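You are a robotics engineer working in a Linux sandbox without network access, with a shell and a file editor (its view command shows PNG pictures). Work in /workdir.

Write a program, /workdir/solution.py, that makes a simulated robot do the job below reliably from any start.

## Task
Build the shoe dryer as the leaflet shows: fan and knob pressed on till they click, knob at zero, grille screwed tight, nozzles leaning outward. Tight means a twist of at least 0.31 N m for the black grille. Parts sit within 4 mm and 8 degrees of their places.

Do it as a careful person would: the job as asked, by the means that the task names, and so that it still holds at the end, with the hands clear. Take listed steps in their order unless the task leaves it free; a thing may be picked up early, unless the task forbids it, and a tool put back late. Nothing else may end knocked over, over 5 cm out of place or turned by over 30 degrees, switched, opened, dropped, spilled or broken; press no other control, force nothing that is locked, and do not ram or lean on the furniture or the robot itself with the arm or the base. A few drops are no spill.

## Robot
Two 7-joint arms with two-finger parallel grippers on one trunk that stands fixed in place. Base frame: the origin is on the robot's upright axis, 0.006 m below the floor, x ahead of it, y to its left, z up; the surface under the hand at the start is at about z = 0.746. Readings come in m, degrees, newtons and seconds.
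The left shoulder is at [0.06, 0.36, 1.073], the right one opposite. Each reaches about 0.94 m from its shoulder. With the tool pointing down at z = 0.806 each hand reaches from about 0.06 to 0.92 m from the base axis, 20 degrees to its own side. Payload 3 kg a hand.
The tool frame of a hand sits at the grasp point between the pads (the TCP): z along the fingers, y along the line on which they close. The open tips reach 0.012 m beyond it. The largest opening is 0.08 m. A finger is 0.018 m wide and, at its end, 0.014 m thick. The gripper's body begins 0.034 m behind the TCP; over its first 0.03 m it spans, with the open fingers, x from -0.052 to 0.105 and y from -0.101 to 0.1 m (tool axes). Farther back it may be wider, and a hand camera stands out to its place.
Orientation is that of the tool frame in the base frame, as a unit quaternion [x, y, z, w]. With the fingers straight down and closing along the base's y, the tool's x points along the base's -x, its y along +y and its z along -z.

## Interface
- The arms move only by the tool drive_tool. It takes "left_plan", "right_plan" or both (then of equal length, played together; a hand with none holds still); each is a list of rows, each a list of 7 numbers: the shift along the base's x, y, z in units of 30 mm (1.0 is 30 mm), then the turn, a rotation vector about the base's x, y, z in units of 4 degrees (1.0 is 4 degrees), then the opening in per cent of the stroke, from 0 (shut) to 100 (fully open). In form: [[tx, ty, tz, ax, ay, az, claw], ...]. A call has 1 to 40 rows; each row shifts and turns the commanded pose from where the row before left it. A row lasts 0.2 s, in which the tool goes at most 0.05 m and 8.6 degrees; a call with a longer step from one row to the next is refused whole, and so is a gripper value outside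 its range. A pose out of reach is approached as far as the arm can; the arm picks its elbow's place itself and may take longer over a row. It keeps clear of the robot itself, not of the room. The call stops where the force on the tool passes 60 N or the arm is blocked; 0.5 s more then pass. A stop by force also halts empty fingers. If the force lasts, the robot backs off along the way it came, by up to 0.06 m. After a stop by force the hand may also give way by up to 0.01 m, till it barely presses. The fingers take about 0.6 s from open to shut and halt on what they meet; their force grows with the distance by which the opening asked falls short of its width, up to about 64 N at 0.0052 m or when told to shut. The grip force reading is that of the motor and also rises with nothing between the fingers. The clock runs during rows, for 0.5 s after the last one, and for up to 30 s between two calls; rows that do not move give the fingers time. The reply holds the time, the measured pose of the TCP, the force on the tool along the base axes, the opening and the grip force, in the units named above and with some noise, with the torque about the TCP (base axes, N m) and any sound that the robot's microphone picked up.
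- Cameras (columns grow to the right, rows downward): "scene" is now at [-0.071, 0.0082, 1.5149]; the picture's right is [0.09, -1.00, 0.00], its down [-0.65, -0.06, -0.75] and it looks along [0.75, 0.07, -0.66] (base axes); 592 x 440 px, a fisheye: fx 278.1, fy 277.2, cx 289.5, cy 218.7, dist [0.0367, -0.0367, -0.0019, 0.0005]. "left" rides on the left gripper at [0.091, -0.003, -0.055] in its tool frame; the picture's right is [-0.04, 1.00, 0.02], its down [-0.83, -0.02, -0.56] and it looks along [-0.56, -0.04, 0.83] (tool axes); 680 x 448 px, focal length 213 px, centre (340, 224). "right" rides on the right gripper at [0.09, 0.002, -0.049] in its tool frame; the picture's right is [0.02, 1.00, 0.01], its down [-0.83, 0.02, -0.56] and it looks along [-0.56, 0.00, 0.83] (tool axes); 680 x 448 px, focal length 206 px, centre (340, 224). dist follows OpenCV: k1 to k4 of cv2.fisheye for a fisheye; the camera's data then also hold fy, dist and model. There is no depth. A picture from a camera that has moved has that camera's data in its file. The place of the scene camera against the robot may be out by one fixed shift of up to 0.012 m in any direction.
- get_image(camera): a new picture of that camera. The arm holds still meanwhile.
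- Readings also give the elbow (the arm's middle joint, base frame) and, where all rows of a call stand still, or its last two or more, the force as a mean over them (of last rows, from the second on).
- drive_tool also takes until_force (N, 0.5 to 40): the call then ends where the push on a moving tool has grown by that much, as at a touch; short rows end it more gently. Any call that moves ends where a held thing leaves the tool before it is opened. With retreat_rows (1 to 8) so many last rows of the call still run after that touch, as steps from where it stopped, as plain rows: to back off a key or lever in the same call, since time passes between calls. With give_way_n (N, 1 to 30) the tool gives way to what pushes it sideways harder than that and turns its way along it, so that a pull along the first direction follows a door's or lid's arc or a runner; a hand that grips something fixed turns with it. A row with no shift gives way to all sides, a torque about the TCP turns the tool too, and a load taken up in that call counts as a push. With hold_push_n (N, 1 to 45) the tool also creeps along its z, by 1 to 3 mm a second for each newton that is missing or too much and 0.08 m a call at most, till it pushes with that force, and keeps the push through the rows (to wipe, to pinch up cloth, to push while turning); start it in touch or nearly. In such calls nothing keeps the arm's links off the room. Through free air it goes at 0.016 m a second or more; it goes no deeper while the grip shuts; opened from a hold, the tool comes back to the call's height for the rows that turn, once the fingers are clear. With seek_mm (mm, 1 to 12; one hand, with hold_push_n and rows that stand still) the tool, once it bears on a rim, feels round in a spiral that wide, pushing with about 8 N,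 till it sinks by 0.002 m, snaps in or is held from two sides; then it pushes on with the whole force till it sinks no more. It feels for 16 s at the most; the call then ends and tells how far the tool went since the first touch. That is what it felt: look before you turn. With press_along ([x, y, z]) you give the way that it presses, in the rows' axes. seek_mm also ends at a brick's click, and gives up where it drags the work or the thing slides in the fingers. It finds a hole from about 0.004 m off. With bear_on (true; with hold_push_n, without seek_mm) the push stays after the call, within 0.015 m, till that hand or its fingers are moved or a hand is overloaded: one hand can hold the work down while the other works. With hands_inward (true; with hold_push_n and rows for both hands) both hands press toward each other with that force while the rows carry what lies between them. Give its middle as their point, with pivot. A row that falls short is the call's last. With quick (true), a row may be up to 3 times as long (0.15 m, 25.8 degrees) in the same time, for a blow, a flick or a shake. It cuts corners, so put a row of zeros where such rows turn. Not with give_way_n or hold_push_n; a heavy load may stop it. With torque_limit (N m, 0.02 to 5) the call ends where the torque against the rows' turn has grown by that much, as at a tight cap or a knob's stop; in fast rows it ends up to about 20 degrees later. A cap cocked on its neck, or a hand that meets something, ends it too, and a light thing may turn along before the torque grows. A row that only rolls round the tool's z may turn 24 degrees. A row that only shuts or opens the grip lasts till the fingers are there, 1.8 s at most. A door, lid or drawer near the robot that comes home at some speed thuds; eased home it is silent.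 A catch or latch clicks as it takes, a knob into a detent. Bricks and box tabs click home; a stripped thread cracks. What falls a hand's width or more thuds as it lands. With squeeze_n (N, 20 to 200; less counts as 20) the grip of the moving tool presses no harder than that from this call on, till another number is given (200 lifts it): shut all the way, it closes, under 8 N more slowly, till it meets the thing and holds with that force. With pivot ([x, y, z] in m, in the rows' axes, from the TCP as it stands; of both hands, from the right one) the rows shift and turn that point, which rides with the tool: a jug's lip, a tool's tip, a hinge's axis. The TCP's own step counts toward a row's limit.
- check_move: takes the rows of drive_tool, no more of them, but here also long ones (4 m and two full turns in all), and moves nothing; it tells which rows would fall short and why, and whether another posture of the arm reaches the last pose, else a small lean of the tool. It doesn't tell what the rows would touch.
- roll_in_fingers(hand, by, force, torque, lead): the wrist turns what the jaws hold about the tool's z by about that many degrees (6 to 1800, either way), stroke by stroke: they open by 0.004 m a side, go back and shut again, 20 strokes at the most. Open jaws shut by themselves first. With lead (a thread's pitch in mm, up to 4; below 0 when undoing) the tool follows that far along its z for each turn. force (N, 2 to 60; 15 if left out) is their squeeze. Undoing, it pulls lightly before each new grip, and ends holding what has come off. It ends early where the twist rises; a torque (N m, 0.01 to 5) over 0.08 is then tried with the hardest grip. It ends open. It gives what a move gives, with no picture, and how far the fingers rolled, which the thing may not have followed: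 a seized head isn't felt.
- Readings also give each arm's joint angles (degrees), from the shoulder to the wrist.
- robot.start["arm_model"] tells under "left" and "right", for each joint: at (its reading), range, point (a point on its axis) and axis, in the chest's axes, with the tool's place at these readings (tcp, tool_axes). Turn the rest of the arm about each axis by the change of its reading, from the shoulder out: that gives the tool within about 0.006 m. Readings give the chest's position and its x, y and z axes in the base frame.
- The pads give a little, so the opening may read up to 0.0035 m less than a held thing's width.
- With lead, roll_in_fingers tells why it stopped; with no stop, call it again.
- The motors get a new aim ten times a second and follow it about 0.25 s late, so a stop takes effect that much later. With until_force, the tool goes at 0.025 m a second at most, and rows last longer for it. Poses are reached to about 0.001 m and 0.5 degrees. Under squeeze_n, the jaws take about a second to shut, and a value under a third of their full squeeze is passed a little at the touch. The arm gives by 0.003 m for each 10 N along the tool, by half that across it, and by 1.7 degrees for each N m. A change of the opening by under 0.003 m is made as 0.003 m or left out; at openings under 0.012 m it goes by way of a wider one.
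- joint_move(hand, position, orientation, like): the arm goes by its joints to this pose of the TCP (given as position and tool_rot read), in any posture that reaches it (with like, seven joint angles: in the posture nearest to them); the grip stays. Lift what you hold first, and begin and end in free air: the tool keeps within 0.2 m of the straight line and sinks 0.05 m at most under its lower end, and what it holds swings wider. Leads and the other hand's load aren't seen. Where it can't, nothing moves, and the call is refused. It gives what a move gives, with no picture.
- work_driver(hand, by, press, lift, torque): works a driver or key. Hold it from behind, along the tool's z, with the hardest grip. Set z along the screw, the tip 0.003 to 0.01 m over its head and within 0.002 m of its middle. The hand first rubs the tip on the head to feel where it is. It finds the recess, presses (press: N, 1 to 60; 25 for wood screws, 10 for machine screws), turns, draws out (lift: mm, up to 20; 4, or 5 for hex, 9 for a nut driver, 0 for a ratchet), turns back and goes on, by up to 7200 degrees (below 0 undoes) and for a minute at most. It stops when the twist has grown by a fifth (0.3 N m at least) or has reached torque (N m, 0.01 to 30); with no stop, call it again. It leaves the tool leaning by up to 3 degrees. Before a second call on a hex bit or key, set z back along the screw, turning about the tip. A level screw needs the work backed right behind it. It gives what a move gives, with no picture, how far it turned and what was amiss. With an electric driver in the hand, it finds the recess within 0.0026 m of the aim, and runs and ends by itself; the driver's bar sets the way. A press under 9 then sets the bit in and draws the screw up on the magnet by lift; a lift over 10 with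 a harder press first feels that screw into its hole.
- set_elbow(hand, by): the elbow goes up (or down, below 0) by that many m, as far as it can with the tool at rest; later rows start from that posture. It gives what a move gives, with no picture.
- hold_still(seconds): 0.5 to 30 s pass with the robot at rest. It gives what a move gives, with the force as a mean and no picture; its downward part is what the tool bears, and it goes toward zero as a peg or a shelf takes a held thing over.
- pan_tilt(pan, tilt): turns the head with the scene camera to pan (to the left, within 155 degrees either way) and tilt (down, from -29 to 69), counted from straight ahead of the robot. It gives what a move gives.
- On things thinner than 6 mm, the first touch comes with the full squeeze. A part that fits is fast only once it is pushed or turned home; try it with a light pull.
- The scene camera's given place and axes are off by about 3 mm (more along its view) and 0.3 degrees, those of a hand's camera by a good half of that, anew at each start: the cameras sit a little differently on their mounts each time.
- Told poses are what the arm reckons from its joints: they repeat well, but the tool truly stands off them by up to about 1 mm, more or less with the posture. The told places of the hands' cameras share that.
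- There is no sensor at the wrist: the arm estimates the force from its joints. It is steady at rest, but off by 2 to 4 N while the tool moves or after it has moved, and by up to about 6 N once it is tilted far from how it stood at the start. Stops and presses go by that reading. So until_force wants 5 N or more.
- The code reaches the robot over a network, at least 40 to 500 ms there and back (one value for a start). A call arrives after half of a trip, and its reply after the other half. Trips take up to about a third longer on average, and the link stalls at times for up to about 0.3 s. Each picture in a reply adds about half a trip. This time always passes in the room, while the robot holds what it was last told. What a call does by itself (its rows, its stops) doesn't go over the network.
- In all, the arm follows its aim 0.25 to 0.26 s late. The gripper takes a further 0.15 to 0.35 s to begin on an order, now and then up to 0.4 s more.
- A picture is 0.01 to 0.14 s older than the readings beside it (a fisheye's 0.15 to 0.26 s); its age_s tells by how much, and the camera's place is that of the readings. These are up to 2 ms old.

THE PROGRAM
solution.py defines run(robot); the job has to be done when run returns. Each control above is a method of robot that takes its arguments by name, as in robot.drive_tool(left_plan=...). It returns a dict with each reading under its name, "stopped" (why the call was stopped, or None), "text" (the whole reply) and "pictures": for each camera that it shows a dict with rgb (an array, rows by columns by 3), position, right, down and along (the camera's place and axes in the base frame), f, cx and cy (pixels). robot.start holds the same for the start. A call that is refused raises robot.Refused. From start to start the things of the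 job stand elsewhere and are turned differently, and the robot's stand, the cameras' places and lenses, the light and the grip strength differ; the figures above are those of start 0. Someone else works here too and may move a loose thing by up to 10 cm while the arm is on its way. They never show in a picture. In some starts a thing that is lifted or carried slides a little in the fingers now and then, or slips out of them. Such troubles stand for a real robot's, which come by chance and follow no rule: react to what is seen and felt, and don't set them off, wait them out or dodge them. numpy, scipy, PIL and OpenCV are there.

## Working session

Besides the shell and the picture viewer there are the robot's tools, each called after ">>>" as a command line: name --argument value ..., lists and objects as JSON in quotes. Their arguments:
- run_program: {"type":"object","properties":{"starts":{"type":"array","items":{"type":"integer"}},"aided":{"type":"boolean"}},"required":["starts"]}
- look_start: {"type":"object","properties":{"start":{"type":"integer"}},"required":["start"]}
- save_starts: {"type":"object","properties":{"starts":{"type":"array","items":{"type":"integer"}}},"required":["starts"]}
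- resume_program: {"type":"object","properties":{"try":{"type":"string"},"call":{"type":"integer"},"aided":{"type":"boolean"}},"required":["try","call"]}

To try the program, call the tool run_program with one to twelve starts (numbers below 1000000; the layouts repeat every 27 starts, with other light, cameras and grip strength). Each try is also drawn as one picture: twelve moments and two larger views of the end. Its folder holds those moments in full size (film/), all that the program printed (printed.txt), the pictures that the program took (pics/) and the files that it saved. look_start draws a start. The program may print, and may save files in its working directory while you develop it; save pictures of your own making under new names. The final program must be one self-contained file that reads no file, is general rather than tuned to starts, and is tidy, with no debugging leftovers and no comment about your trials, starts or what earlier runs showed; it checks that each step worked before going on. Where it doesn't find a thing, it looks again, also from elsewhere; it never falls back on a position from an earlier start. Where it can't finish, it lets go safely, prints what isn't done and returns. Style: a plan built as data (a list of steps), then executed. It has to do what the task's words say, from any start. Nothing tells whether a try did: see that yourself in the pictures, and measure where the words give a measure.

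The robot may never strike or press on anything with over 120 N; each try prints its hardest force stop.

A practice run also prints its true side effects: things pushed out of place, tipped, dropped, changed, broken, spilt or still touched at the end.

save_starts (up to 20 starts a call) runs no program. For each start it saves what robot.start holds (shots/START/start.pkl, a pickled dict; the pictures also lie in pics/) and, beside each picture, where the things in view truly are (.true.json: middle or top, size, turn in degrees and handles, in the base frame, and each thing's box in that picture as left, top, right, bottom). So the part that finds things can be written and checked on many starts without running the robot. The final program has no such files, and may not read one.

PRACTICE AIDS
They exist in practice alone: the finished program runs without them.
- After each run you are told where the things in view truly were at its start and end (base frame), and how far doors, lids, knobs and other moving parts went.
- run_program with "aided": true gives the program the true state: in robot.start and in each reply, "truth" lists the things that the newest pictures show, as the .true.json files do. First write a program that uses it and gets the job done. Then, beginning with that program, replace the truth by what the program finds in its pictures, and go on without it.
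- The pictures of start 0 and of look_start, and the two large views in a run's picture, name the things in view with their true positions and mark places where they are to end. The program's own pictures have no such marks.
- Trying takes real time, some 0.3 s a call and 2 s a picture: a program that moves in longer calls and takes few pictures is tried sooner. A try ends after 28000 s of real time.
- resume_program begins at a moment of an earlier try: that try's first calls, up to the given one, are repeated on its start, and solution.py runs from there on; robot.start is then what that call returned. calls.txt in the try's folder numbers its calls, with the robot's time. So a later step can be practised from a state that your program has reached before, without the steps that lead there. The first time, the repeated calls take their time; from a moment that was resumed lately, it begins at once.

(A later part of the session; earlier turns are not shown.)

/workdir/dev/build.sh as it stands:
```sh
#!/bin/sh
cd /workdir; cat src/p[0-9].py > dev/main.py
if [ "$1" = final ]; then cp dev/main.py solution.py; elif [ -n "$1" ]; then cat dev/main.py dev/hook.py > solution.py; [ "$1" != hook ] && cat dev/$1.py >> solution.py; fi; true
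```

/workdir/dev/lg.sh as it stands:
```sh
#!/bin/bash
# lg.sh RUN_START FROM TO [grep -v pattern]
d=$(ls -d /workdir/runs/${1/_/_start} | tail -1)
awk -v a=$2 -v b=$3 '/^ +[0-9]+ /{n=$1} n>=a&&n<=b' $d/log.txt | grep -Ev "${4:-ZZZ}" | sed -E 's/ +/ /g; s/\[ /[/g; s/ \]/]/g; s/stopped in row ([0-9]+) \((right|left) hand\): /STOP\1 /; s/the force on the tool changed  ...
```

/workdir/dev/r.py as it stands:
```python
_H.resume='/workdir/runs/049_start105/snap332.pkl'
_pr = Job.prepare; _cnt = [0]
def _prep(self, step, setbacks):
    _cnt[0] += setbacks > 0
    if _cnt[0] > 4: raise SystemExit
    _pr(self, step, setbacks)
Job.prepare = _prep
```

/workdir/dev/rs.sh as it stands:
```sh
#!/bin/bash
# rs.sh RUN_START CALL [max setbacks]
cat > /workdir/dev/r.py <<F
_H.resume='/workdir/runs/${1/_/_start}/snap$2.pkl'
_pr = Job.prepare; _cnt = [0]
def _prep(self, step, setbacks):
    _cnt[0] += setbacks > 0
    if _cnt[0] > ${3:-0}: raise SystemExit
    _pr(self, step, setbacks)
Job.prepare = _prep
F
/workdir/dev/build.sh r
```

>>> resume_program --try "058_start1006" --call 331

```text
start 1006: the program ran to its end; ended at 1228 s after 473 calls; force stops 0; side effects: none; picture: runs/061_start1006/film.png
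truly, at the start (base frame, m): shoe dryer base middle [0.72, 0.126, 0.781], turned -91.0 degrees; short black duct middle [0.799, -0.099, 0.788], turned -37.0 degrees; teal nozzle middle [0.836, 0.488, 0.799], turned 69.0 degrees; short black duct middle [0.833, -0.28, 0.788], turned -52.0 degrees; teal nozzle middle [0.74, 0.487, 0.799], turned -127.0 degrees; long white duct middle [0.903, -0.079, 0.816], turned 132.0 degrees; teal nozzle middle [0.839, 0.331, 0.799], turned -91.0 degrees; long white duct middle [0.847, -0.194, 0.816], turned -92.0 degrees; teal nozzle middle [0.737, 0.343, 0.799], turned 2.0 degrees; yellow charcoal cartridge middle [0.969, -0.309, 0.754], turned -176.0 degrees; yellow charcoal cartridge middle [0.702, -0.262, 0.773], turned -84.0 degrees; blue filter middle [0.603, 0.446, 0.757], turned 150.0 degrees; white fan wheel middle [0.719, -0.154, 0.762], turned -84.0 degrees; black grille middle [0.622, 0.327, 0.766], turned 59.0 degrees; orange timer knob middle [0.689, 0.392, 0.758], turned -180.0 degrees; duct board middle [0.8, -0.184, 0.751], turned -84.0 degrees
truly, at the end (base frame, m): shoe dryer base middle [0.72, 0.125, 0.781], turned -91.0 degrees; short black duct middle [0.646, 0.044, 0.837], turned -90.0 degrees; teal nozzle middle [0.791, 0.029, 0.963], turned -90.0 degrees; short black duct middle [0.648, 0.208, 0.837], turned 89.0 degrees; teal nozzle middle [0.794, 0.22, 0.963], turned 89.0 degrees; long white duct middle [0.791, 0.043, 0.866], turned 90.0 degrees; teal nozzle middle [0.648, 0.221, 0.906], turned 89.0 degrees; long white duct middle [0.793, 0.207, 0.866], turned -91.0 degrees; teal nozzle middle [0.646, 0.03, 0.906], turned -90.0 degrees; yellow charcoal cartridge middle [0.719, 0.043, 0.791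], turned 16.0 degrees; yellow charcoal cartridge middle [0.72, 0.208, 0.791], turned -89.0 degrees; blue filter middle [0.72, 0.126, 0.806], turned 116.0 degrees; black grille middle [0.72, 0.125, 0.816], turned -80.0 degrees; orange timer knob middle [0.64, 0.126, 0.807], turned -91.0 degrees
[804] The shoe dryer is built.
[804] time 1228.3 cpu 50
```

```bash
cd /workdir/dev && ./rs.sh 049_105 332 4
```

```text
(no output)
```

>>> resume_program --try "049_start105" --call 332

```text
start 105: the program ran to its end; ended at 1022 s after 407 calls; force stops 1, the hardest at 60 N; side effects: none; picture: runs/062_start105/film.png
truly, at the start (base frame, m): shoe dryer base middle [0.665, 0.306, 0.789], turned -79.0 degrees; short black duct middle [0.743, 0.052, 0.796], turned 69.0 degrees; teal nozzle middle [0.718, 0.708, 0.808], turned 178.0 degrees; short black duct middle [0.717, 0.134, 0.796], turned 175.0 degrees; teal nozzle middle [0.642, 0.65, 0.808], turned 100.0 degrees; long white duct middle [0.947, 0.252, 0.763], turned -172.0 degrees; teal nozzle middle [0.733, 0.552, 0.808], turned -80.0 degrees; long white duct middle [0.828, 0.058, 0.825], turned -166.0 degrees; teal nozzle middle [0.67, 0.524, 0.808], turned 89.0 degrees; yellow charcoal cartridge middle [0.867, -0.032, 0.781], turned -8.0 degrees; yellow charcoal cartridge middle [0.628, -0.045, 0.781], turned -81.0 degrees; blue filter middle [0.507, 0.683, 0.765], turned 7.0 degrees; white fan wheel middle [0.64, 0.065, 0.77], turned -81.0 degrees; black grille middle [0.517, 0.495, 0.774], turned 115.0 degrees; orange timer knob middle [0.575, 0.584, 0.766], turned -164.0 degrees; duct board middle [0.722, 0.039, 0.759], turned -81.0 degrees
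truly, at the end (base frame, m): shoe dryer base middle [0.594, 0.285, 0.789], turned -85.0 degrees; short black duct middle [0.513, 0.361, 0.846], turned 94.0 degrees; teal nozzle middle [0.675, 0.194, 0.974], turned -86.0 degrees; short black duct middle [0.527, 0.195, 0.846], turned 95.0 degrees; teal nozzle middle [0.659, 0.387, 0.974], turned 95.0 degrees; long white duct middle [0.674, 0.207, 0.875], turned -86.0 degrees; teal nozzle middle [0.513, 0.375, 0.916], turned 94.0 degrees; long white duct middle [0.66, 0.374, 0.875], turned 94.0 degrees; teal nozzle middle [0.529, 0.182, 0.916], turned -85.0 degrees; yellow charcoal cartridge middle [0.6, 0.201, 0.799], turned 52.0 degrees; yellow charcoal cartridge middle [0.587, 0.368, 0.799], turned -108.0 degrees; blue filter middle [0.593, 0.285, 0.815], turned -37.0 degrees; black grille middle [0.594, 0.285, 0.824], turned 155.0 degrees; orange timer knob middle [0.513, 0.278, 0.816], turned -84.0 degrees; nozzle board middle [0.609, 0.587, 0.76], turned -80.0 degrees
[739] The shoe dryer is built.
[739] time 1021.9 cpu 62
```

```bash
cd /workdir/dev && grep -n "ROUTE\|rake\|passed its limit" ../runs/061_start1006/log.txt | head -14 | cut -c1-190; echo; grep -n "ROUTE\|rake\|passed its limit" ../runs/062_start105/log.txt | cut -c1-200 | head -32
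```

```text
20:  ROUTE long duct [ 846.8 -193.4  816.8] pick right g751 lean5 rake right g751 lean25
40:  362 img right rake/watch/look
42:  363 t547 R rake/lower/drive  9 [ -0.2  -0.4 -40.2] until_force=6 -> [ 940.7 -309.5  870.2] F [-1.   0.1  2.5] Tz 0.0 w36.4 E3
44:  364 t553 R rake/drive  27 [-79.7  -3.5  -0.2] until_force=15 -> [ 860.  -312.2  870.8] F [-1.1  0.2  1.2] Tz 0.04 w36.4 E2
65:  ROUTE short duct [ 833.1 -279.8  787.5] pick right g65 lean0 set_down right g65 lean0
95:  ROUTE cartridge [ 894.9 -313.1  751.8] pick right g786 lean20 set_down right g786 lean20
131:  ROUTE cartridge [427.1 280.3 754.4] pick right g412 lean10 hand_over left g256 lean23 insert left g256 lean0
194:  ROUTE long duct [453.  130.4 809.1] pick left g19 lean0 insert left g19 lean0
233:  ROUTE long duct [903.3 -78.8 816.6] pick right g788 lean35 insert right g788 lean35
282:  ROUTE nozzle [835.9 486.8 800.8] pick left g14 lean10 insert left g14 lean10
363:  ROUTE nozzle [740.9 486.5 800.3] pick left g53 lean0 insert left g53 lean0
406:  ROUTE short duct [450.4 -19.8 780.6] pick left g110 lean0 insert left g110 lean0
446:  ROUTE short duct [799.2 -98.8 788.7] pick right g156 lean0 insert right g156 lean0
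492:  ROUTE nozzle [737.2 342.9 800.5] pick left g172 lean10 insert left g172 lean10

2:  ROUTE long duct [828.3  57.7 825.5] pick left g792 lean20 rake left g792 lean25
23:  349 img left rake/watch/look
25:  350 t479 L rake/lower/drive  9 [ -0.   -0.5 -40.6] until_force=6 -> [909.7 257.4 862.2] F [-2.7  0.  -2.7] Tz 0.07 w36.7 E31 stops so far: 1, the hardest at 60 N
27:  351 t485 L rake/drive  27 [-79.2   9.4   0.3] until_force=15 -> [831.2 265.4 861.9] F [-1.1  0.6 -1.6] Tz 0.31 w36.7 E37 stops so far: 1, the hardest at 60 N
48:  ROUTE long duct [884.7 254.  761.7] drag left g94 lean120
85:  ROUTE long duct [840.1 251.7 761.8] drag left g79 lean90
121:  ROUTE base [664.8 304.3 789.8] draw left g162 lean0
153:  ROUTE base [627.5 300.3 789.2] draw right g147 lean0
198:  ROUTE long duct [406.  255.6 817.2] pick left g101 lean5 insert left g101 lean5
235:  ROUTE long duct [823.3 272.  762. ] pick left g1131 lean5 hand_over right g97 lean77 insert right g97 lean15
300:  ROUTE nozzle [717.  708.8 808.1] pick left g48 lean0 insert left g48 lean0
355:  ROUTE nozzle [641.  650.6 806.3] pick left g48 lean0 insert left g48 lean0
399:  ROUTE short duct [742.9  51.6 795.9] pick left g112 lean5 insert left g112 lean5
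437:  ROUTE short duct [717.7 133.8 795.2] pick right g865 lean30 insert right g865 lean30
484:  ROUTE nozzle [668.8 524.  807.9] pick left g84 lean20 insert left g84 lean20
537:  ROUTE nozzle [732.2 553.4 807.7] pick left g51 lean15 insert left g51 lean15
```

```bash
cd /workdir/runs && for r in 062_start105 049_start105 058_start1065; do echo $r; grep -m1 -B4 "stops so far" $r/log.txt | cut -c1-260; done; echo; for f in 0[45]*_start*/log.txt; do l=$(grep -m1 "stops so far" $f | cut -c1-210); [ -n "$l" ] && echo "${f%/*} $l"; done
```

```text
062_start105
== STEP first long duct 0 call 332 t 0 cpu 1
  ROUTE long duct [828.3  57.7 825.5] pick left g792 lean20 rake left g792 lean25
  333 t460 L approach/travel/drive  4 [ 87.  -76.3  31.8] -> [768.2 147.1 887.6] F [ 0.8  0.  -1.3] Tz 0.06 w46.2 E1 stops so far: 1, the hardest at 60 N
049_start105
  262 t357 L insert/reach/drive  3 [ -0.2  -0.1 -28.6] -> [649.6 386.6 859.6] F [ 0.5  0.5 -0.6] Tz 0.14 w23.5 E38
  263 img left insert/watch/look
      held cartridge 0.59 0.68 [ 0.3  0.1  0.2 -0.   0.   0. ] 
      follow base 0.55 [-0.4  0.6 -0.  -0.  -0.  -0. ]  
  264 t359 L insert/lower/drive  10 [ -0.4   0.4 -45.1] until_force=6 -> [649.5 387.1 821.6] F [ 0.3 -0.2 -0.1] Tz 0.12 w23.5 E42 stops so far: 1, the hardest at 60 N stopped in row 10 (left hand): the force on the tool passed its limit at 60 N (the readings a
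058_start1065
  324 img right approach/watch/look
      follow short duct 0.55 [ 0.1  0.1 -0.3 -0.  -0.  -0.4]  
  325 t534 R drag/push  3 [0. 0. 0.] hold_push_n=8.1 -> [755.4 -57.5 782.3] F [-2.8 -1.7  8.4] Tz 0.12 w0.0 E1
  326 t536 R drag/drive  7 [  8.1 -18.8  -0.1] hold_push_n=8 -> [762.5 -71.6 782.4] F [-1.5  7.   8.2] Tz 0.09 w0.0 E1
  327 t538 R drag/drive  7 [  7.8 -18.8   0. ] hold_push_n=8 -> [767.9 -85.8 782.5] F [1.  0.7 0.7] Tz 0.17 w0.0 E1 stops so far: 1, the hardest at 60 N stopped in row 6 (right hand): the force on the tool passed its limit at 60 N (the readings are from after 

049_start104   478 t772 L insert/lower/drive  7 [ -0.1  -0.1 -33.7] until_force=6 -> [717.2 395.1 946.4] F [-0.2 -0.4  0.3] Tz 0.12 w26.8 E17 stops so far: 1, the hardest at 60 N stopped in row 4 (left hand): the force on t
049_start105   264 t359 L insert/lower/drive  10 [ -0.4   0.4 -45.1] until_force=6 -> [649.5 387.1 821.6] F [ 0.3 -0.2 -0.1] Tz 0.12 w23.5 E42 stops so far: 1, the hardest at 60 N stopped in row 10 (left hand): the force on
058_start1008   551 t753 R carry/travel/drive  5 [-73.1  38.3 -76.9] -> [469.6 176.3 971.3] F [-0.5  2.  -1.4] Tz -0.14 w43.2 E12 heard: thud stops so far: 1, the hardest at 120 N stopped in row 5 (right hand): the force on 
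058_start1065   327 t538 R drag/drive  7 [  7.8 -18.8   0. ] hold_push_n=8 -> [767.9 -85.8 782.5] F [1.  0.7 0.7] Tz 0.17 w0.0 E1 stops so far: 1, the hardest at 60 N stopped in row 6 (right hand): the force on the tool pass
```

```bash
cd /workdir/dev && ./build.sh hook && cp -r ../src ../src_bak_062 && df -h /workdir | tail -1
```

```text
/dev/vda        252G   36G   46G  45% /
```

>>> run_program --starts '[135,136,137,138,139,140,141,142,143,144,145,146]'

```text
start 135: the program ran to its end; ended at 923 s after 554 calls; force stops 0; side effects: none; picture: runs/063_start135/film.png
truly, at the start (base frame, m): shoe dryer base middle [0.605, 0.126, 0.786], turned -1.0 degrees; short black duct middle [0.718, -0.31, 0.793], turned -126.0 degrees; teal nozzle middle [0.831, 0.438, 0.804], turned 87.0 degrees; short black duct middle [0.732, -0.187, 0.793], turned -42.0 degrees; teal nozzle middle [0.753, 0.442, 0.804], turned 87.0 degrees; long white duct middle [0.794, -0.222, 0.822], turned -140.0 degrees; teal nozzle middle [0.825, 0.323, 0.804], turned -93.0 degrees; long white duct middle [0.724, -0.1, 0.822], turned 145.0 degrees; teal nozzle middle [0.748, 0.327, 0.804], turned -93.0 degrees; yellow charcoal cartridge middle [0.754, -0.117, 0.778], turned -77.0 degrees; yellow charcoal cartridge middle [0.546, -0.256, 0.778], turned -95.0 degrees; blue filter middle [0.564, 0.471, 0.761], turned 45.0 degrees; white fan wheel middle [0.585, -0.151, 0.767], turned -95.0 degrees; black grille middle [0.513, 0.366, 0.767], turned 63.0 degrees; orange timer knob middle [0.685, 0.492, 0.762], turned 46.0 degrees; duct board middle [0.659, -0.197, 0.755], turned -95.0 degrees
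truly, at the end (base frame, m): shoe dryer base middle [0.604, 0.126, 0.786], turned -1.0 degrees; short black duct middle [0.687, 0.05, 0.843], turned -1.0 degrees; teal nozzle middle [0.509, 0.202, 0.972], turned 179.0 degrees; short black duct middle [0.519, 0.053, 0.843], turned -1.0 degrees; teal nozzle middle [0.703, 0.199, 0.972], turned -1.0 degrees; long white duct middle [0.522, 0.202, 0.873], turned 179.0 degrees; teal nozzle middle [0.506, 0.054, 0.913], turned 179.0 degrees; long white duct middle [0.689, 0.199, 0.873], turned -1.0 degrees; teal nozzle middle [0.7, 0.05, 0.913], turned 0.0 degrees; yellow charcoal cartridge middle [0.688, 0.125, 0.796], turned -109.0 degrees; yellow charcoal cartridge middle [0.52, 0.128, 0.796], turned -88.0 degrees; blue filter middle [0.604, 0.127, 0.812], turned 8.0 degrees; black grille middle [0.604, 0.126, 0.821], turned -63.0 degrees; orange timer knob middle [0.603, 0.045, 0.813], turned 0.0 degrees
[554] The shoe dryer is built.
[554] time 922.8 cpu 119

start 136: the program ran to its end; ended at 1477 s after 827 calls; force stops 0; side effects: none; picture: runs/063_start136/film.png
truly, at the start (base frame, m): shoe dryer base middle [0.712, 0.096, 0.776], turned -96.0 degrees; short black duct middle [0.752, -0.175, 0.783], turned 138.0 degrees; teal nozzle middle [0.893, 0.447, 0.795], turned 79.0 degrees; short black duct middle [0.726, -0.101, 0.783], turned 34.0 degrees; teal nozzle middle [0.824, 0.502, 0.794], turned 38.0 degrees; long white duct middle [0.806, -0.097, 0.811], turned -168.0 degrees; teal nozzle middle [0.845, 0.313, 0.794], turned 151.0 degrees; long white duct middle [0.76, -0.309, 0.803], turned 166.0 degrees; teal nozzle middle [0.754, 0.371, 0.794], turned 102.0 degrees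; yellow charcoal cartridge middle [0.84, -0.288, 0.762], turned -135.0 degrees; yellow charcoal cartridge middle [0.587, -0.238, 0.769], turned -96.0 degrees; blue filter middle [0.633, 0.498, 0.754], turned 166.0 degrees; white fan wheel middle [0.625, -0.139, 0.758], turned -96.0 degrees; black grille middle [0.614, 0.368, 0.762], turned -109.0 degrees; orange timer knob middle [0.723, 0.437, 0.755], turned 88.0 degrees; nozzle board middle [0.76, 0.414, 0.749], turned -101.0 degrees
truly, at the end (base frame, m): shoe dryer base middle [0.712, 0.096, 0.776], turned -96.0 degrees; short black duct middle [0.65, 0.183, 0.831], turned 84.0 degrees; teal nozzle middle [0.652, 0.195, 0.897], turned 84.0 degrees; short black duct middle [0.635, 0.024, 0.831], turned 85.0 degrees; teal nozzle middle [0.634, 0.011, 0.897], turned -95.0 degrees; long white duct middle [0.79, 0.169, 0.859], turned 84.0 degrees; teal nozzle middle [0.791, 0.182, 0.953], turned 84.0 degrees; long white duct middle [0.774, 0.01, 0.859], turned -95.0 degrees; teal nozzle middle [0.773, -0.002, 0.953], turned -95.0 degrees; yellow charcoal cartridge middle [0.704, 0.017, 0.786], turned -123.0 degrees; yellow charcoal cartridge middle [0.72, 0.176, 0.786], turned -128.0 degrees; blue filter middle [0.712, 0.097, 0.801], turned 133.0 degrees; black grille middle [0.712, 0.096, 0.81], turned 94.0 degrees; orange timer knob middle [0.636, 0.104, 0.802], turned -96.0 degrees
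[616] second low nozzle: the part is not yet off its peg
[677] second low nozzle: the part is not yet off its peg
[739] second low nozzle: the part is not yet off its peg
[827] The shoe dryer is built.
[827] time 1477.2 cpu 113

start 137: the program ran to its end; ended at 1167 s after 710 calls; force stops 0; side effects: none; picture: runs/063_start137/film.png
truly, at the start (base frame, m): shoe dryer base middle [0.743, 0.021, 0.781], turned -101.0 degrees; short black duct middle [0.825, -0.319, 0.787], turned 129.0 degrees; teal nozzle middle [0.953, 0.312, 0.798], turned 67.0 degrees; short black duct middle [0.717, -0.292, 0.787], turned -156.0 degrees; teal nozzle middle [0.882, 0.368, 0.798], turned 163.0 degrees; long white duct middle [0.818, -0.206, 0.815], turned 110.0 degrees; teal nozzle middle [0.909, 0.21, 0.798], turned -113.0 degrees; long white duct middle [0.776, -0.375, 0.815], turned -160.0 degrees; teal nozzle middle [0.84, 0.239, 0.798], turned -114.0 degrees; yellow charcoal cartridge middle [0.778, -0.308, 0.773], turned -41.0 degrees; yellow charcoal cartridge middle [0.597, -0.319, 0.773], turned -102.0 degrees; blue filter middle [0.76, 0.409, 0.757], turned 70.0 degrees; white fan wheel middle [0.646, -0.225, 0.763], turned -102.0 degrees; black grille middle [0.658, 0.234, 0.764], turned -139.0 degrees; orange timer knob middle [0.798, 0.281, 0.758], turned 140.0 degrees; duct board middle [0.711, -0.277, 0.752], turned -102.0 degrees
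truly, at the end (base frame, m): shoe dryer base middle [0.702, 0.018, 0.781], turned -106.0 degrees; short black duct middle [0.655, 0.114, 0.835], turned 75.0 degrees; teal nozzle middle [0.659, 0.126, 0.902], turned 75.0 degrees; short black duct middle [0.613, -0.039, 0.835], turned -105.0 degrees; teal nozzle middle [0.745, -0.09, 0.957], turned -105.0 degrees; long white duct middle [0.748, -0.078, 0.863], turned -105.0 degrees; teal nozzle middle [0.609, -0.051, 0.902], turned -105.0 degrees; long white duct middle [0.791, 0.076, 0.863], turned 75.0 degrees; teal nozzle middle [0.794, 0.088, 0.957], turned 74.0 degrees; yellow charcoal cartridge middle [0.679, -0.059, 0.79], turned -6.0 degrees; yellow charcoal cartridge middle [0.722, 0.095, 0.79], turned 151.0 degrees; blue filter middle [0.702, 0.018, 0.805], turned 43.0 degrees; black grille middle [0.702, 0.018, 0.814], turned 106.0 degrees; orange timer knob middle [0.627, 0.039, 0.806], turned -102.0 degrees
[710] The shoe dryer is built.
[710] time 1167.2 cpu 146

start 138: the program ran to its end; ended at 939 s after 565 calls; force stops 0; side effects: none; picture: runs/063_start138/film.png
truly, at the start (base frame, m): shoe dryer base middle [0.67, 0.129, 0.776], turned -93.0 degrees; short black duct middle [0.674, -0.066, 0.782], turned 129.0 degrees; teal nozzle middle [0.793, 0.456, 0.793], turned -76.0 degrees; short black duct middle [0.769, -0.146, 0.782], turned -62.0 degrees; teal nozzle middle [0.727, 0.498, 0.793], turned 146.0 degrees; long white duct middle [0.816, -0.277, 0.803], turned 150.0 degrees; teal nozzle middle [0.796, 0.303, 0.793], turned -25.0 degrees; long white duct middle [0.797, -0.074, 0.811], turned -62.0 degrees; teal nozzle middle [0.72, 0.338, 0.793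], turned -97.0 degrees; yellow charcoal cartridge middle [0.663, -0.117, 0.768], turned 157.0 degrees; yellow charcoal cartridge middle [0.53, -0.177, 0.768], turned -103.0 degrees; blue filter middle [0.531, 0.511, 0.749], turned -96.0 degrees; white fan wheel middle [0.581, -0.082, 0.757], turned -103.0 degrees; black grille middle [0.566, 0.359, 0.761], turned -150.0 degrees; orange timer knob middle [0.638, 0.503, 0.753], turned 98.0 degrees; duct board middle [0.646, -0.136, 0.747], turned -103.0 degrees
truly, at the end (base frame, m): shoe dryer base middle [0.669, 0.129, 0.776], turned -93.0 degrees; short black duct middle [0.594, 0.052, 0.831], turned 87.0 degrees; teal nozzle middle [0.736, 0.031, 0.955], turned -93.0 degrees; short black duct middle [0.603, 0.213, 0.831], turned -93.0 degrees; teal nozzle middle [0.745, 0.218, 0.955], turned 87.0 degrees; long white duct middle [0.737, 0.044, 0.859], turned -93.0 degrees; teal nozzle middle [0.594, 0.039, 0.898], turned -93.0 degrees; long white duct middle [0.745, 0.205, 0.859], turned -92.0 degrees; teal nozzle middle [0.603, 0.226, 0.898], turned 88.0 degrees; yellow charcoal cartridge middle [0.665, 0.047, 0.785], turned 176.0 degrees; yellow charcoal cartridge middle [0.674, 0.209, 0.785], turned 8.0 degrees; blue filter middle [0.67, 0.129, 0.801], turned -115.0 degrees; black grille middle [0.669, 0.129, 0.81], turned 144.0 degrees; orange timer knob middle [0.591, 0.133, 0.802], turned -95.0 degrees
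[565] The shoe dryer is built.
[565] time 938.5 cpu 72

start 139: the program ran to its end; ended at 1326 s after 866 calls; force stops 0; side effects: none; picture: runs/063_start139/film.png
truly, at the start (base frame, m): shoe dryer base middle [0.75, -0.088, 0.773], turned -104.0 degrees; short black duct middle [0.824, -0.321, 0.78], turned 104.0 degrees; teal nozzle middle [0.935, 0.242, 0.791], turned 82.0 degrees; short black duct middle [0.695, -0.412, 0.78], turned -105.0 degrees; teal nozzle middle [0.862, 0.251, 0.791], turned 82.0 degrees; long white duct middle [0.768, -0.391, 0.808], turned 6.0 degrees; teal nozzle middle [0.921, 0.134, 0.791], turned -98.0 degrees; long white duct middle [0.768, -0.287, 0.808], turned -55.0 degrees; teal nozzle middle [0.798, 0.154, 0.791], turned 124.0 degrees; yellow charcoal cartridge middle [0.644, -0.49, 0.746], turned 161.0 degrees; yellow charcoal cartridge middle [0.559, -0.381, 0.765], turned -109.0 degrees; blue filter middle [0.722, 0.333, 0.749], turned -60.0 degrees; white fan wheel middle [0.62, -0.29, 0.754], turned -109.0 degrees; black grille middle [0.662, 0.117, 0.755], turned 56.0 degrees; orange timer knob middle [0.804, 0.221, 0.75], turned -94.0 degrees; duct board middle [0.68, -0.352, 0.743], turned -109.0 degrees
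truly, at the end (base frame, m): shoe dryer base middle [0.693, -0.063, 0.773], turned -94.0 degrees; short black duct middle [0.615, -0.141, 0.83], turned -94.0 degrees; teal nozzle middle [0.614, -0.154, 0.898], turned -93.0 degrees; short black duct middle [0.625, 0.023, 0.83], turned -94.0 degrees; teal nozzle middle [0.771, 0.027, 0.956], turned 86.0 degrees; long white duct middle [0.761, -0.151, 0.858], turned 87.0 degrees; teal nozzle middle [0.919, 0.133, 0.791], turned -103.0 degrees; long white duct middle [0.77, 0.014, 0.858], turned -94.0 degrees; teal nozzle middle [0.76, -0.164, 0.956], turned -93.0 degrees; yellow charcoal cartridge middle [0.687, -0.146, 0.783], turned -94.0 degrees; yellow charcoal cartridge middle [0.697, 0.019, 0.783], turned 165.0 degrees; blue filter middle [0.693, -0.064, 0.798], turned -103.0 degrees; black grille middle [0.693, -0.063, 0.808], turned -35.0 degrees; orange timer knob middle [0.613, -0.058, 0.799], turned -92.0 degrees
[284] first cartridge: the cartridge is not where it was
[688] second low nozzle: no hand can bring the part to its seat
[702] second low nozzle: no hand can bring the part to its seat
[717] second low nozzle: no hand can bring the part to its seat
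[733] second low nozzle: no hand can bring the part to its seat
[750] second low nozzle: no hand can bring the part to its seat
[765] second low nozzle: no hand can bring the part to its seat
[782] second low nozzle: no hand can bring the part to its seat
[797] second low nozzle: no hand can bring the part to its seat
[812] second low nozzle: no hand can bring the part to its seat
[828] second low nozzle: no hand can bring the part to its seat
[845] second low nozzle: no hand can bring the part to its seat
[860] second low nozzle: no hand can bring the part to its seat
[866] Not done: second low nozzle
[866] time 1326.0 cpu 185

start 140: the program ran to its end; ended at 830 s after 527 calls; force stops 0; side effects: none; picture: runs/063_start140/film.png
truly, at the start (base frame, m): shoe dryer base middle [0.736, 0.021, 0.781], turned -77.0 degrees; short black duct middle [0.834, -0.142, 0.788], turned -127.0 degrees; teal nozzle middle [0.767, 0.47, 0.8], turned 72.0 degrees; short black duct middle [0.835, -0.42, 0.754], turned 21.0 degrees; teal nozzle middle [0.667, 0.414, 0.8], turned 13.0 degrees; long white duct middle [0.87, -0.264, 0.818], turned -120.0 degrees; teal nozzle middle [0.77, 0.355, 0.8], turned -41.0 degrees; long white duct middle [0.934, -0.326, 0.818], turned 19.0 degrees; teal nozzle middle [0.683, 0.269, 0.8], turned -66.0 degrees; yellow charcoal cartridge middle [0.941, -0.192, 0.773], turned 120.0 degrees; yellow charcoal cartridge middle [0.72, -0.342, 0.773], turned -77.0 degrees; blue filter middle [0.536, 0.347, 0.756], turned 114.0 degrees; white fan wheel middle [0.724, -0.229, 0.762], turned -77.0 degrees; black grille middle [0.594, 0.2, 0.765], turned 173.0 degrees; orange timer knob middle [0.603, 0.415, 0.757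], turned -13.0 degrees; nozzle board middle [0.672, 0.324, 0.75], turned -68.0 degrees
truly, at the end (base frame, m): shoe dryer base middle [0.659, -0.03, 0.781], turned -76.0 degrees; short black duct middle [0.834, -0.142, 0.788], turned -127.0 degrees; teal nozzle middle [0.767, 0.47, 0.8], turned 72.0 degrees; short black duct middle [0.835, -0.42, 0.754], turned 21.0 degrees; teal nozzle middle [0.667, 0.414, 0.8], turned 13.0 degrees; long white duct middle [0.87, -0.264, 0.818], turned -120.0 degrees; teal nozzle middle [0.77, 0.355, 0.8], turned -41.0 degrees; long white duct middle [0.934, -0.326, 0.818], turned 19.0 degrees; teal nozzle middle [0.683, 0.269, 0.8], turned -66.0 degrees; yellow charcoal cartridge middle [0.941, -0.192, 0.773], turned 120.0 degrees; yellow charcoal cartridge middle [0.72, -0.342, 0.773], turned -77.0 degrees; blue filter middle [0.659, -0.029, 0.808], turned 70.0 degrees; black grille middle [0.594, 0.2, 0.765], turned 173.0 degrees; orange timer knob middle [0.603, 0.415, 0.757], turned -13.0 degrees
[195] grille: the grille is not where it was
[225] grille: the grille is not where it was
[252] grille: the grille is not where it was
[282] grille: the grille is not where it was
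[313] grille: the grille is not where it was
[343] grille: the grille is not where it was
[375] grille: the grille is not where it was
[402] grille: the grille is not where it was
[433] grille: the grille is not where it was
[464] grille: the grille is not where it was
[494] grille: the grille is not where it was
[520] grille: the grille is not where it was
[527] Not done: grille, knob, first cartridge, second cartridge, first long duct, second long duct, first high nozzle, second high nozzle, first short duct, second short duct, first low nozzle, second low nozzle
[527] time 830.0 cpu 69

start 141: the program ran to its end; ended at 1021 s after 695 calls; force stops 0; side effects: none; picture: runs/063_start141/film.png
truly, at the start (base frame, m): shoe dryer base middle [0.735, 0.122, 0.789], turned -93.0 degrees; short black duct middle [0.736, -0.129, 0.795], turned 76.0 degrees; teal nozzle middle [0.863, 0.473, 0.806], turned 99.0 degrees; short black duct middle [0.749, -0.196, 0.795], turned 0.0 degrees; teal nozzle middle [0.799, 0.508, 0.806], turned 35.0 degrees; long white duct middle [0.837, -0.206, 0.824], turned 15.0 degrees; teal nozzle middle [0.88, 0.37, 0.806], turned -81.0 degrees; long white duct middle [0.783, -0.105, 0.824], turned -109.0 degrees; teal nozzle middle [0.776, 0.337, 0.806], turned 84.0 degrees; yellow charcoal cartridge middle [0.748, -0.284, 0.781], turned 51.0 degrees; yellow charcoal cartridge middle [0.609, -0.247, 0.781], turned -96.0 degrees; blue filter middle [0.647, 0.469, 0.764], turned -140.0 degrees; white fan wheel middle [0.648, -0.146, 0.77], turned -96.0 degrees; black grille middle [0.637, 0.332, 0.773], turned -36.0 degrees; orange timer knob middle [0.741, 0.422, 0.765], turned 116.0 degrees; duct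 board middle [0.72, -0.192, 0.759], turned -96.0 degrees
truly, at the end (base frame, m): shoe dryer base middle [0.735, 0.123, 0.789], turned -93.0 degrees; short black duct middle [0.658, 0.045, 0.845], turned 87.0 degrees; teal nozzle middle [0.668, 0.222, 0.913], turned 88.0 degrees; short black duct middle [0.668, 0.209, 0.845], turned -93.0 degrees; teal nozzle middle [0.657, 0.032, 0.913], turned -93.0 degrees; long white duct middle [0.802, 0.037, 0.873], turned 87.0 degrees; teal nozzle middle [0.801, 0.024, 0.97], turned -93.0 degrees; long white duct middle [0.813, 0.2, 0.873], turned -93.0 degrees; teal nozzle middle [0.813, 0.214, 0.97], turned 87.0 degrees; yellow charcoal cartridge middle [0.74, 0.205, 0.798], turned 145.0 degrees; yellow charcoal cartridge middle [0.73, 0.041, 0.798], turned -24.0 degrees; blue filter middle [0.735, 0.123, 0.814], turned 178.0 degrees; black grille middle [0.735, 0.123, 0.823], turned -8.0 degrees; orange timer knob middle [0.656, 0.127, 0.815], turned -93.0 degrees
[269] first cartridge: the cartridge is not where it was
[695] The shoe dryer is built.
[695] time 1020.5 cpu 114

start 142: the program ran to its end; ended at 1160 s after 702 calls; force stops 0; side effects: none; picture: runs/063_start142/film.png
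truly, at the start (base frame, m): shoe dryer base middle [0.72, 0.125, 0.781], turned -91.0 degrees; short black duct middle [0.799, -0.099, 0.788], turned -37.0 degrees; teal nozzle middle [0.836, 0.487, 0.799], turned 69.0 degrees; short black duct middle [0.833, -0.28, 0.788], turned -52.0 degrees; teal nozzle middle [0.74, 0.487, 0.799], turned -128.0 degrees; long white duct middle [0.903, -0.079, 0.816], turned 132.0 degrees; teal nozzle middle [0.84, 0.33, 0.799], turned -91.0 degrees; long white duct middle [0.846, -0.194, 0.816], turned -92.0 degrees; teal nozzle middle [0.738, 0.342, 0.799], turned 2.0 degrees; yellow charcoal cartridge middle [0.93, -0.305, 0.754], turned 6.0 degrees; yellow charcoal cartridge middle [0.702, -0.262, 0.773], turned -84.0 degrees; blue filter middle [0.603, 0.446, 0.757], turned 150.0 degrees; white fan wheel middle [0.719, -0.154, 0.762], turned -84.0 degrees; black grille middle [0.622, 0.327, 0.766], turned 59.0 degrees; orange timer knob middle [0.689, 0.392, 0.758], turned -180.0 degrees; nozzle board middle [0.716, 0.388, 0.752], turned -91.0 degrees
truly, at the end (base frame, m): shoe dryer base middle [0.719, 0.126, 0.781], turned -91.0 degrees; short black duct middle [0.647, 0.209, 0.837], turned -91.0 degrees; teal nozzle middle [0.79, 0.028, 0.963], turned -91.0 degrees; short black duct middle [0.645, 0.045, 0.837], turned -90.0 degrees; teal nozzle middle [0.794, 0.22, 0.963], turned 89.0 degrees; long white duct middle [0.79, 0.042, 0.866], turned 89.0 degrees; teal nozzle middle [0.647, 0.222, 0.906], turned 89.0 degrees; long white duct middle [0.794, 0.207, 0.866], turned 89.0 degrees; teal nozzle middle [0.645, 0.031, 0.906], turned -91.0 degrees; yellow charcoal cartridge middle [0.718, 0.043, 0.791],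 turned 47.0 degrees; yellow charcoal cartridge middle [0.721, 0.208, 0.791], turned -81.0 degrees; blue filter middle [0.72, 0.125, 0.806], turned 137.0 degrees; black grille middle [0.719, 0.126, 0.816], turned -81.0 degrees; orange timer knob middle [0.64, 0.127, 0.807], turned -92.0 degrees
[702] The shoe dryer is built.
[702] time 1159.5 cpu 108

start 143: the program ran to its end; ended at 1130 s after 626 calls; force stops 0; side effects: none; picture: runs/063_start143/film.png
truly, at the start (base frame, m): shoe dryer base middle [0.688, 0.002, 0.775], turned -81.0 degrees; short black duct middle [0.868, -0.179, 0.782], turned -121.0 degrees; teal nozzle middle [0.78, 0.444, 0.785], turned 109.0 degrees; short black duct middle [0.823, -0.231, 0.782], turned -178.0 degrees; teal nozzle middle [0.658, 0.373, 0.792], turned 117.0 degrees; long white duct middle [0.856, -0.343, 0.81], turned 149.0 degrees; teal nozzle middle [0.776, 0.313, 0.792], turned -63.0 degrees; long white duct middle [0.865, -0.271, 0.81], turned 90.0 degrees; teal nozzle middle [0.681, 0.26, 0.792], turned 152.0 degrees; yellow charcoal cartridge middle [0.786, -0.391, 0.749], turned 9.0 degrees; yellow charcoal cartridge middle [0.644, -0.334, 0.768], turned -83.0 degrees; blue filter middle [0.547, 0.366, 0.751], turned 103.0 degrees; white fan wheel middle [0.659, -0.229, 0.757], turned -83.0 degrees; black grille middle [0.582, 0.2, 0.76], turned 112.0 degrees; orange timer knob middle [0.58, 0.275, 0.752], turned 160.0 degrees; nozzle board middle [0.641, 0.304, 0.746], turned -63.0 degrees
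truly, at the end (base frame, m): shoe dryer base middle [0.687, 0.001, 0.775], turned -81.0 degrees; short black duct middle [0.63, -0.089, 0.83], turned -81.0 degrees; teal nozzle middle [0.632, -0.101, 0.897], turned -81.0 degrees; short black duct middle [0.606, 0.07, 0.83], turned 99.0 degrees; teal nozzle middle [0.744, 0.104, 0.953], turned 98.0 degrees; long white duct middle [0.745, 0.091, 0.858], turned 98.0 degrees; teal nozzle middle [0.604, 0.083, 0.897], turned 98.0 degrees; long white duct middle [0.77, -0.067, 0.858], turned 98.0 degrees; teal nozzle middle [0.771, -0.08, 0.953], turned -83.0 degrees; yellow charcoal cartridge middle [0.699, -0.077, 0.785], turned -124.0 degrees; yellow charcoal cartridge middle [0.676, 0.08, 0.785], turned -6.0 degrees; blue filter middle [0.688, 0.002, 0.8], turned 63.0 degrees; black grille middle [0.687, 0.001, 0.809], turned -173.0 degrees; orange timer knob middle [0.611, -0.01, 0.801], turned -87.0 degrees
[626] The shoe dryer is built.
[626] time 1129.8 cpu 114

start 144: the program ran to its end; ended at 1005 s after 631 calls; force stops 0; side effects: none; picture: runs/063_start144/film.png
truly, at the start (base frame, m): shoe dryer base middle [0.632, 0.213, 0.788], turned 1.0 degrees; short black duct middle [0.766, 0.022, 0.795], turned -43.0 degrees; teal nozzle middle [0.759, 0.55, 0.806], turned 100.0 degrees; short black duct middle [0.684, -0.24, 0.763], turned 171.0 degrees; teal nozzle middle [0.607, 0.647, 0.766], turned 94.0 degrees; long white duct middle [0.792, -0.072, 0.823], turned 154.0 degrees; teal nozzle middle [0.777, 0.448, 0.806], turned -80.0 degrees; long white duct middle [0.703, -0.082, 0.823], turned 108.0 degrees; teal nozzle middle [0.709, 0.436, 0.806], turned -80.0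 degrees; yellow charcoal cartridge middle [0.634, -0.14, 0.781], turned -92.0 degrees; yellow charcoal cartridge middle [0.572, -0.137, 0.781], turned -92.0 degrees; blue filter middle [0.502, 0.514, 0.763], turned 26.0 degrees; white fan wheel middle [0.605, -0.034, 0.77], turned -92.0 degrees; black grille middle [0.616, 0.403, 0.774], turned -152.0 degrees; orange timer knob middle [0.613, 0.514, 0.765], turned 45.0 degrees; duct board middle [0.679, -0.075, 0.759], turned -92.0 degrees
truly, at the end (base frame, m): shoe dryer base middle [0.627, 0.215, 0.788], turned 1.0 degrees; short black duct middle [0.547, 0.141, 0.844], turned 1.0 degrees; teal nozzle middle [0.721, 0.288, 0.969], turned 2.0 degrees; short black duct middle [0.71, 0.144, 0.844], turned 1.0 degrees; teal nozzle middle [0.534, 0.14, 0.912], turned -178.0 degrees; long white duct middle [0.707, 0.288, 0.873], turned 1.0 degrees; teal nozzle middle [0.723, 0.144, 0.912], turned 1.0 degrees; long white duct middle [0.545, 0.285, 0.873], turned -179.0 degrees; teal nozzle middle [0.531, 0.284, 0.969], turned -178.0 degrees; yellow charcoal cartridge middle [0.708, 0.217, 0.798], turned -114.0 degrees; yellow charcoal cartridge middle [0.545, 0.213, 0.798], turned -107.0 degrees; blue filter middle [0.628, 0.214, 0.813], turned -13.0 degrees; black grille middle [0.627, 0.215, 0.823], turned 116.0 degrees; orange timer knob middle [0.629, 0.136, 0.815], turned 2.0 degrees
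[479] second short duct: the part has left the fingers
[631] The shoe dryer is built.
[631] time 1004.5 cpu 163

start 145: the program ran to its end; ended at 1351 s after 768 calls; force stops 0; side effects: none; picture: runs/063_start145/film.png
truly, at the start (base frame, m): shoe dryer base middle [0.702, 0.073, 0.784], turned -89.0 degrees; short black duct middle [0.739, -0.191, 0.791], turned 92.0 degrees; teal nozzle middle [0.809, 0.447, 0.802], turned -3.0 degrees; short black duct middle [0.772, -0.256, 0.791], turned -69.0 degrees; teal nozzle middle [0.694, 0.418, 0.802], turned -155.0 degrees; long white duct middle [0.83, -0.21, 0.819], turned 77.0 degrees; teal nozzle middle [0.804, 0.281, 0.802], turned -91.0 degrees; long white duct middle [0.748, -0.12, 0.811], turned -133.0 degrees; teal nozzle middle [0.726, 0.282, 0.802], turned -91.0 degrees; yellow charcoal cartridge middle [0.756, -0.325, 0.777], turned -20.0 degrees; yellow charcoal cartridge middle [0.609, -0.31, 0.777], turned -88.0 degrees; blue filter middle [0.532, 0.426, 0.761], turned -146.0 degrees; white fan wheel middle [0.633, -0.208, 0.766], turned -88.0 degrees; black grille middle [0.595, 0.295, 0.77], turned 152.0 degrees; orange timer knob middle [0.605, 0.387, 0.762], turned -24.0 degrees; nozzle board middle [0.681, 0.339, 0.756], turned -91.0 degrees
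truly, at the end (base frame, m): shoe dryer base middle [0.702, 0.073, 0.784], turned -89.0 degrees; short black duct middle [0.63, 0.151, 0.839], turned 91.0 degrees; teal nozzle middle [0.773, -0.018, 0.96], turned -89.0 degrees; short black duct middle [0.632, -0.007, 0.839], turned -89.0 degrees; teal nozzle middle [0.77, 0.166, 0.96], turned 91.0 degrees; long white duct middle [0.773, -0.005, 0.867], turned 91.0 degrees; teal nozzle middle [0.63, 0.164, 0.905], turned 91.0 degrees; long white duct middle [0.771, 0.153, 0.867], turned -89.0 degrees; teal nozzle middle [0.632, -0.02, 0.905], turned -88.0 degrees; yellow charcoal cartridge middle [0.7, 0.152, 0.794], turned -8.0 degrees; yellow charcoal cartridge middle [0.702, -0.006, 0.794], turned -21.0 degrees; blue filter middle [0.701, 0.072, 0.809], turned 164.0 degrees; black grille middle [0.702, 0.073, 0.818], turned -177.0 degrees; orange timer knob middle [0.625, 0.072, 0.81], turned -88.0 degrees
[696] second low nozzle: the part is not yet off its peg
[768] The shoe dryer is built.
[768] time 1350.7 cpu 122

start 146: the program ran to its end; ended at 1218 s after 701 calls; force stops 0; side effects: none; picture: runs/063_start146/film.png
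truly, at the start (base frame, m): shoe dryer base middle [0.634, 0.004, 0.781], turned -91.0 degrees; short black duct middle [0.722, -0.326, 0.787], turned -180.0 degrees; teal nozzle middle [0.812, 0.391, 0.798], turned 45.0 degrees; short black duct middle [0.669, -0.389, 0.787], turned 122.0 degrees; teal nozzle middle [0.741, 0.339, 0.799], turned 96.0 degrees; long white duct middle [0.828, -0.208, 0.808], turned 80.0 degrees; teal nozzle middle [0.832, 0.237, 0.799], turned -84.0 degrees; long white duct middle [0.787, -0.386, 0.815], turned -110.0 degrees; teal nozzle middle [0.754, 0.228, 0.799], turned -84.0 degrees; yellow charcoal cartridge middle [0.727, -0.405, 0.773], turned 149.0 degrees; yellow charcoal cartridge middle [0.556, -0.365, 0.773], turned -95.0 degrees; blue filter middle [0.578, 0.343, 0.757], turned -176.0 degrees; white fan wheel middle [0.593, -0.265, 0.763], turned -95.0 degrees; black grille middle [0.63, 0.213, 0.766], turned -56.0 degrees; orange timer knob middle [0.672, 0.326, 0.758], turned 112.0 degrees; duct board middle [0.663, -0.309, 0.752], turned -95.0 degrees
truly, at the end (base frame, m): shoe dryer base middle [0.634, 0.004, 0.781], turned -91.0 degrees; short black duct middle [0.562, -0.074, 0.835], turned 89.0 degrees; teal nozzle middle [0.703, -0.091, 0.957], turned -91.0 degrees; short black duct middle [0.566, 0.085, 0.835], turned 89.0 degrees; teal nozzle middle [0.707, 0.094, 0.957], turned 89.0 degrees; long white duct middle [0.703, -0.078, 0.863], turned 89.0 degrees; teal nozzle middle [0.567, 0.099, 0.902], turned 89.0 degrees; long white duct middle [0.707, 0.082, 0.863], turned -91.0 degrees; teal nozzle middle [0.562, -0.086, 0.902], turned -91.0 degrees; yellow charcoal cartridge middle [0.633, -0.076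, 0.79], turned 58.0 degrees; yellow charcoal cartridge middle [0.636, 0.084, 0.79], turned -25.0 degrees; blue filter middle [0.635, 0.003, 0.805], turned 153.0 degrees; black grille middle [0.634, 0.004, 0.814], turned 19.0 degrees; orange timer knob middle [0.557, 0.006, 0.806], turned -92.0 degrees
[701] The shoe dryer is built.
[701] time 1218.2 cpu 123
```

```bash
cd /workdir/dev && W=140 ./lg.sh 063_140 184 256 | grep -v "travel\|follow \(fan\|filter\|knob\|cartridge\|long\|short\|nozzle\)" | cut -c1-140; grep "SURVEY\|search grille" ../runs/063_start140/log.txt | head -5; grep "ROUTE\|!!" ../runs/063_start139/log.txt | head -24 | cut -c1-150
```

```text
 186 img right look_around/look_at/look
 189 img right look_around/look_at/look
 191 img right look_around/look_at/look
 follow base 0.51 [-2.6 -0.3 -0.1 -0. -0. 0.5] 
 ROUTE grille [593.8 199.7 764.5] pick right g26 lean0 insert right g26 lean0
 195 img right approach/watch/look
 follow grille 0.1 [0. 0. 0. 0. 0. 0.] LOST
!! grille: the grille is not where it was
== STEP grille 1 call 195 t 302.8 cpu 54
 202 t317 R withdraw/park/straighten joint 1 [0 0 0] hand=right position=[0.34, -0.31, 1.09] orientation=[0.0, 1.0, 0.0, 6.123233995736766e-
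 205 img left look_around/look_at/look
 208 img left look_around/look_at/look
 210 img left look_around/look_at/look
 follow grille 0.56 [0.2 0.1 -0.1 0.2 -0.3 0.] 
 ROUTE grille [593.9 199.7 764.4] pick right g26 lean0 insert right g26 lean0
 214 t338 L approach/park/straighten joint 1 [0 0 0] hand=left position=[0.34, 0.33032976971011235, 1.09] orientation=[0.0, 1.0, 0.0, 6.1232
 221 img right approach/watch/look
 follow grille 0.19 [-0.1 -0.4 0.1 -0.1 -0.1 0.1] 
 222 t348 R approach/reach/drive 1 [-0. -0.2 -16.9] -> [593.2 199.4 801.] F [-1. 0.1 0.5] Tz 0.05 w21.3 E24
 223 t349 R approach/lower/drive 4 [0.1 0. -18.] until_force=6 -> [593.7 199. 783.2] F [0.1 0.1 0.] Tz 0.06 w21.3 E23
 short 0.2
 224 img right approach/watch/look
 follow grille 0.1 [0. 0. 0. 0. 0. 0.] LOST
 225 t351 R take_hold/back_out/drive 3 [0.1 -0.1 33.6] -> [593.8 198.7 815.7] F [0.4 0.5 -0.3] Tz 0.05 w21.3 E23
!! grille: the grille is not where it was
== STEP grille 2 call 225 t 351.1 cpu 55
 232 t364 R withdraw/park/straighten joint 1 [0 0 0] hand=right position=[0.34, -0.31, 1.09] orientation=[0.0, 1.0, 0.0, 6.123233995736766e-
 236 img left look_around/look_at/look
 239 img left look_around/look_at/look
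 241 img left look_around/look_at/look
 follow grille 0.6 [0.1 0.2 0. -0. -0.1 -0.] 
 ROUTE grille [593.8 199.6 764.5] pick right g26 lean1 insert right g26 lean0
 245 t385 L approach/park/straighten joint 1 [0 0 0] hand=left position=[0.34, 0.33032976971011235, 1.09] orientation=[0.0, 1.0, 0.0, 6.1232
 252 img right approach/watch/look
 follow grille 0.15 [0. 0. 0. 0. 0. 0.] LOST
!! grille: the grille is not where it was
== STEP grille 3 call 252 t 395.6 cpu 56
      search grille (array([593.8, 199.7, 764.5]), '')
  SURVEY scale 0.9953 table 740.7 [-0.9 -0.6 -1.8  0.2  0.2 -0.2] [-0.1  0.3  0.   0.1  0.   0. ] []
  ROUTE base [750.2 -87.3 774.2] draw right g34 lean0
  ROUTE fan [ 621.  -289.8  754.1] pick right g178 lean0 insert right g178 lean0
  ROUTE filter [722.2 334.1 749.7] pick left g42 lean0 insert left g42 lean0
  ROUTE grille [662.  117.9 754.8] pick right g9 lean6 insert right g9 lean0
  ROUTE nozzle [798.5 154.7 791.9] pick left g53 lean0 set_down left g53 lean0
  ROUTE knob [804.2 222.2 749.9] pick left g159 lean20 insert left g159 lean20
  ROUTE cartridge [ 559.2 -380.4  764.8] pick right g67 lean0 insert right g67 lean0
!! first cartridge: the cartridge is not where it was
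  ROUTE cartridge [ 626.7 -401.1  765.1] pick right g283 lean0 insert right g283 lean0
  ROUTE cartridge [ 645.2 -489.5  745.4] pick right g101 lean20 set_down right g101 lean70
  ROUTE cartridge [491.2 -23.7 757.2] pick right g283 lean0 insert right g283 lean0
  ROUTE nozzle [862.7 251.8 791.6] pick left g650 lean37 rake left g650 lean57
  ROUTE nozzle [462.1 -15.5 783.7] pick left g16 lean0 rake left g16 lean30
  ROUTE base [723.9 -75.5 774.9] draw right g34 lean0
  ROUTE long duct [ 768.2 -286.9  809.3] pick right g99 lean5 insert right g99 lean5
  ROUTE long duct [ 769.1 -391.1  808.7] pick right g59 lean0 insert right g59 lean0
  ROUTE nozzle [528.6 122.  783.5] pick right g53 lean0 insert right g53 lean0
  ROUTE nozzle [486.1 -21.3 783.6] pick left g53 lean0 insert left g53 lean0
  ROUTE short duct [ 695.8 -412.3  779.8] pick right g156 lean0 insert right g156 lean0
  ROUTE short duct [ 825.1 -320.5  779.7] pick right g68 lean15 insert right g68 lean15
  ROUTE nozzle [935.  242.1 790.9] pick left g483 lean55 set_down left g483 lean55
  ROUTE nozzle [454.4 -43.9 783.4] pick left g16 lean1 insert left g16 lean0
!! second low nozzle: no hand can bring the part to its seat
!! second low nozzle: no hand can bring the part to its seat
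```

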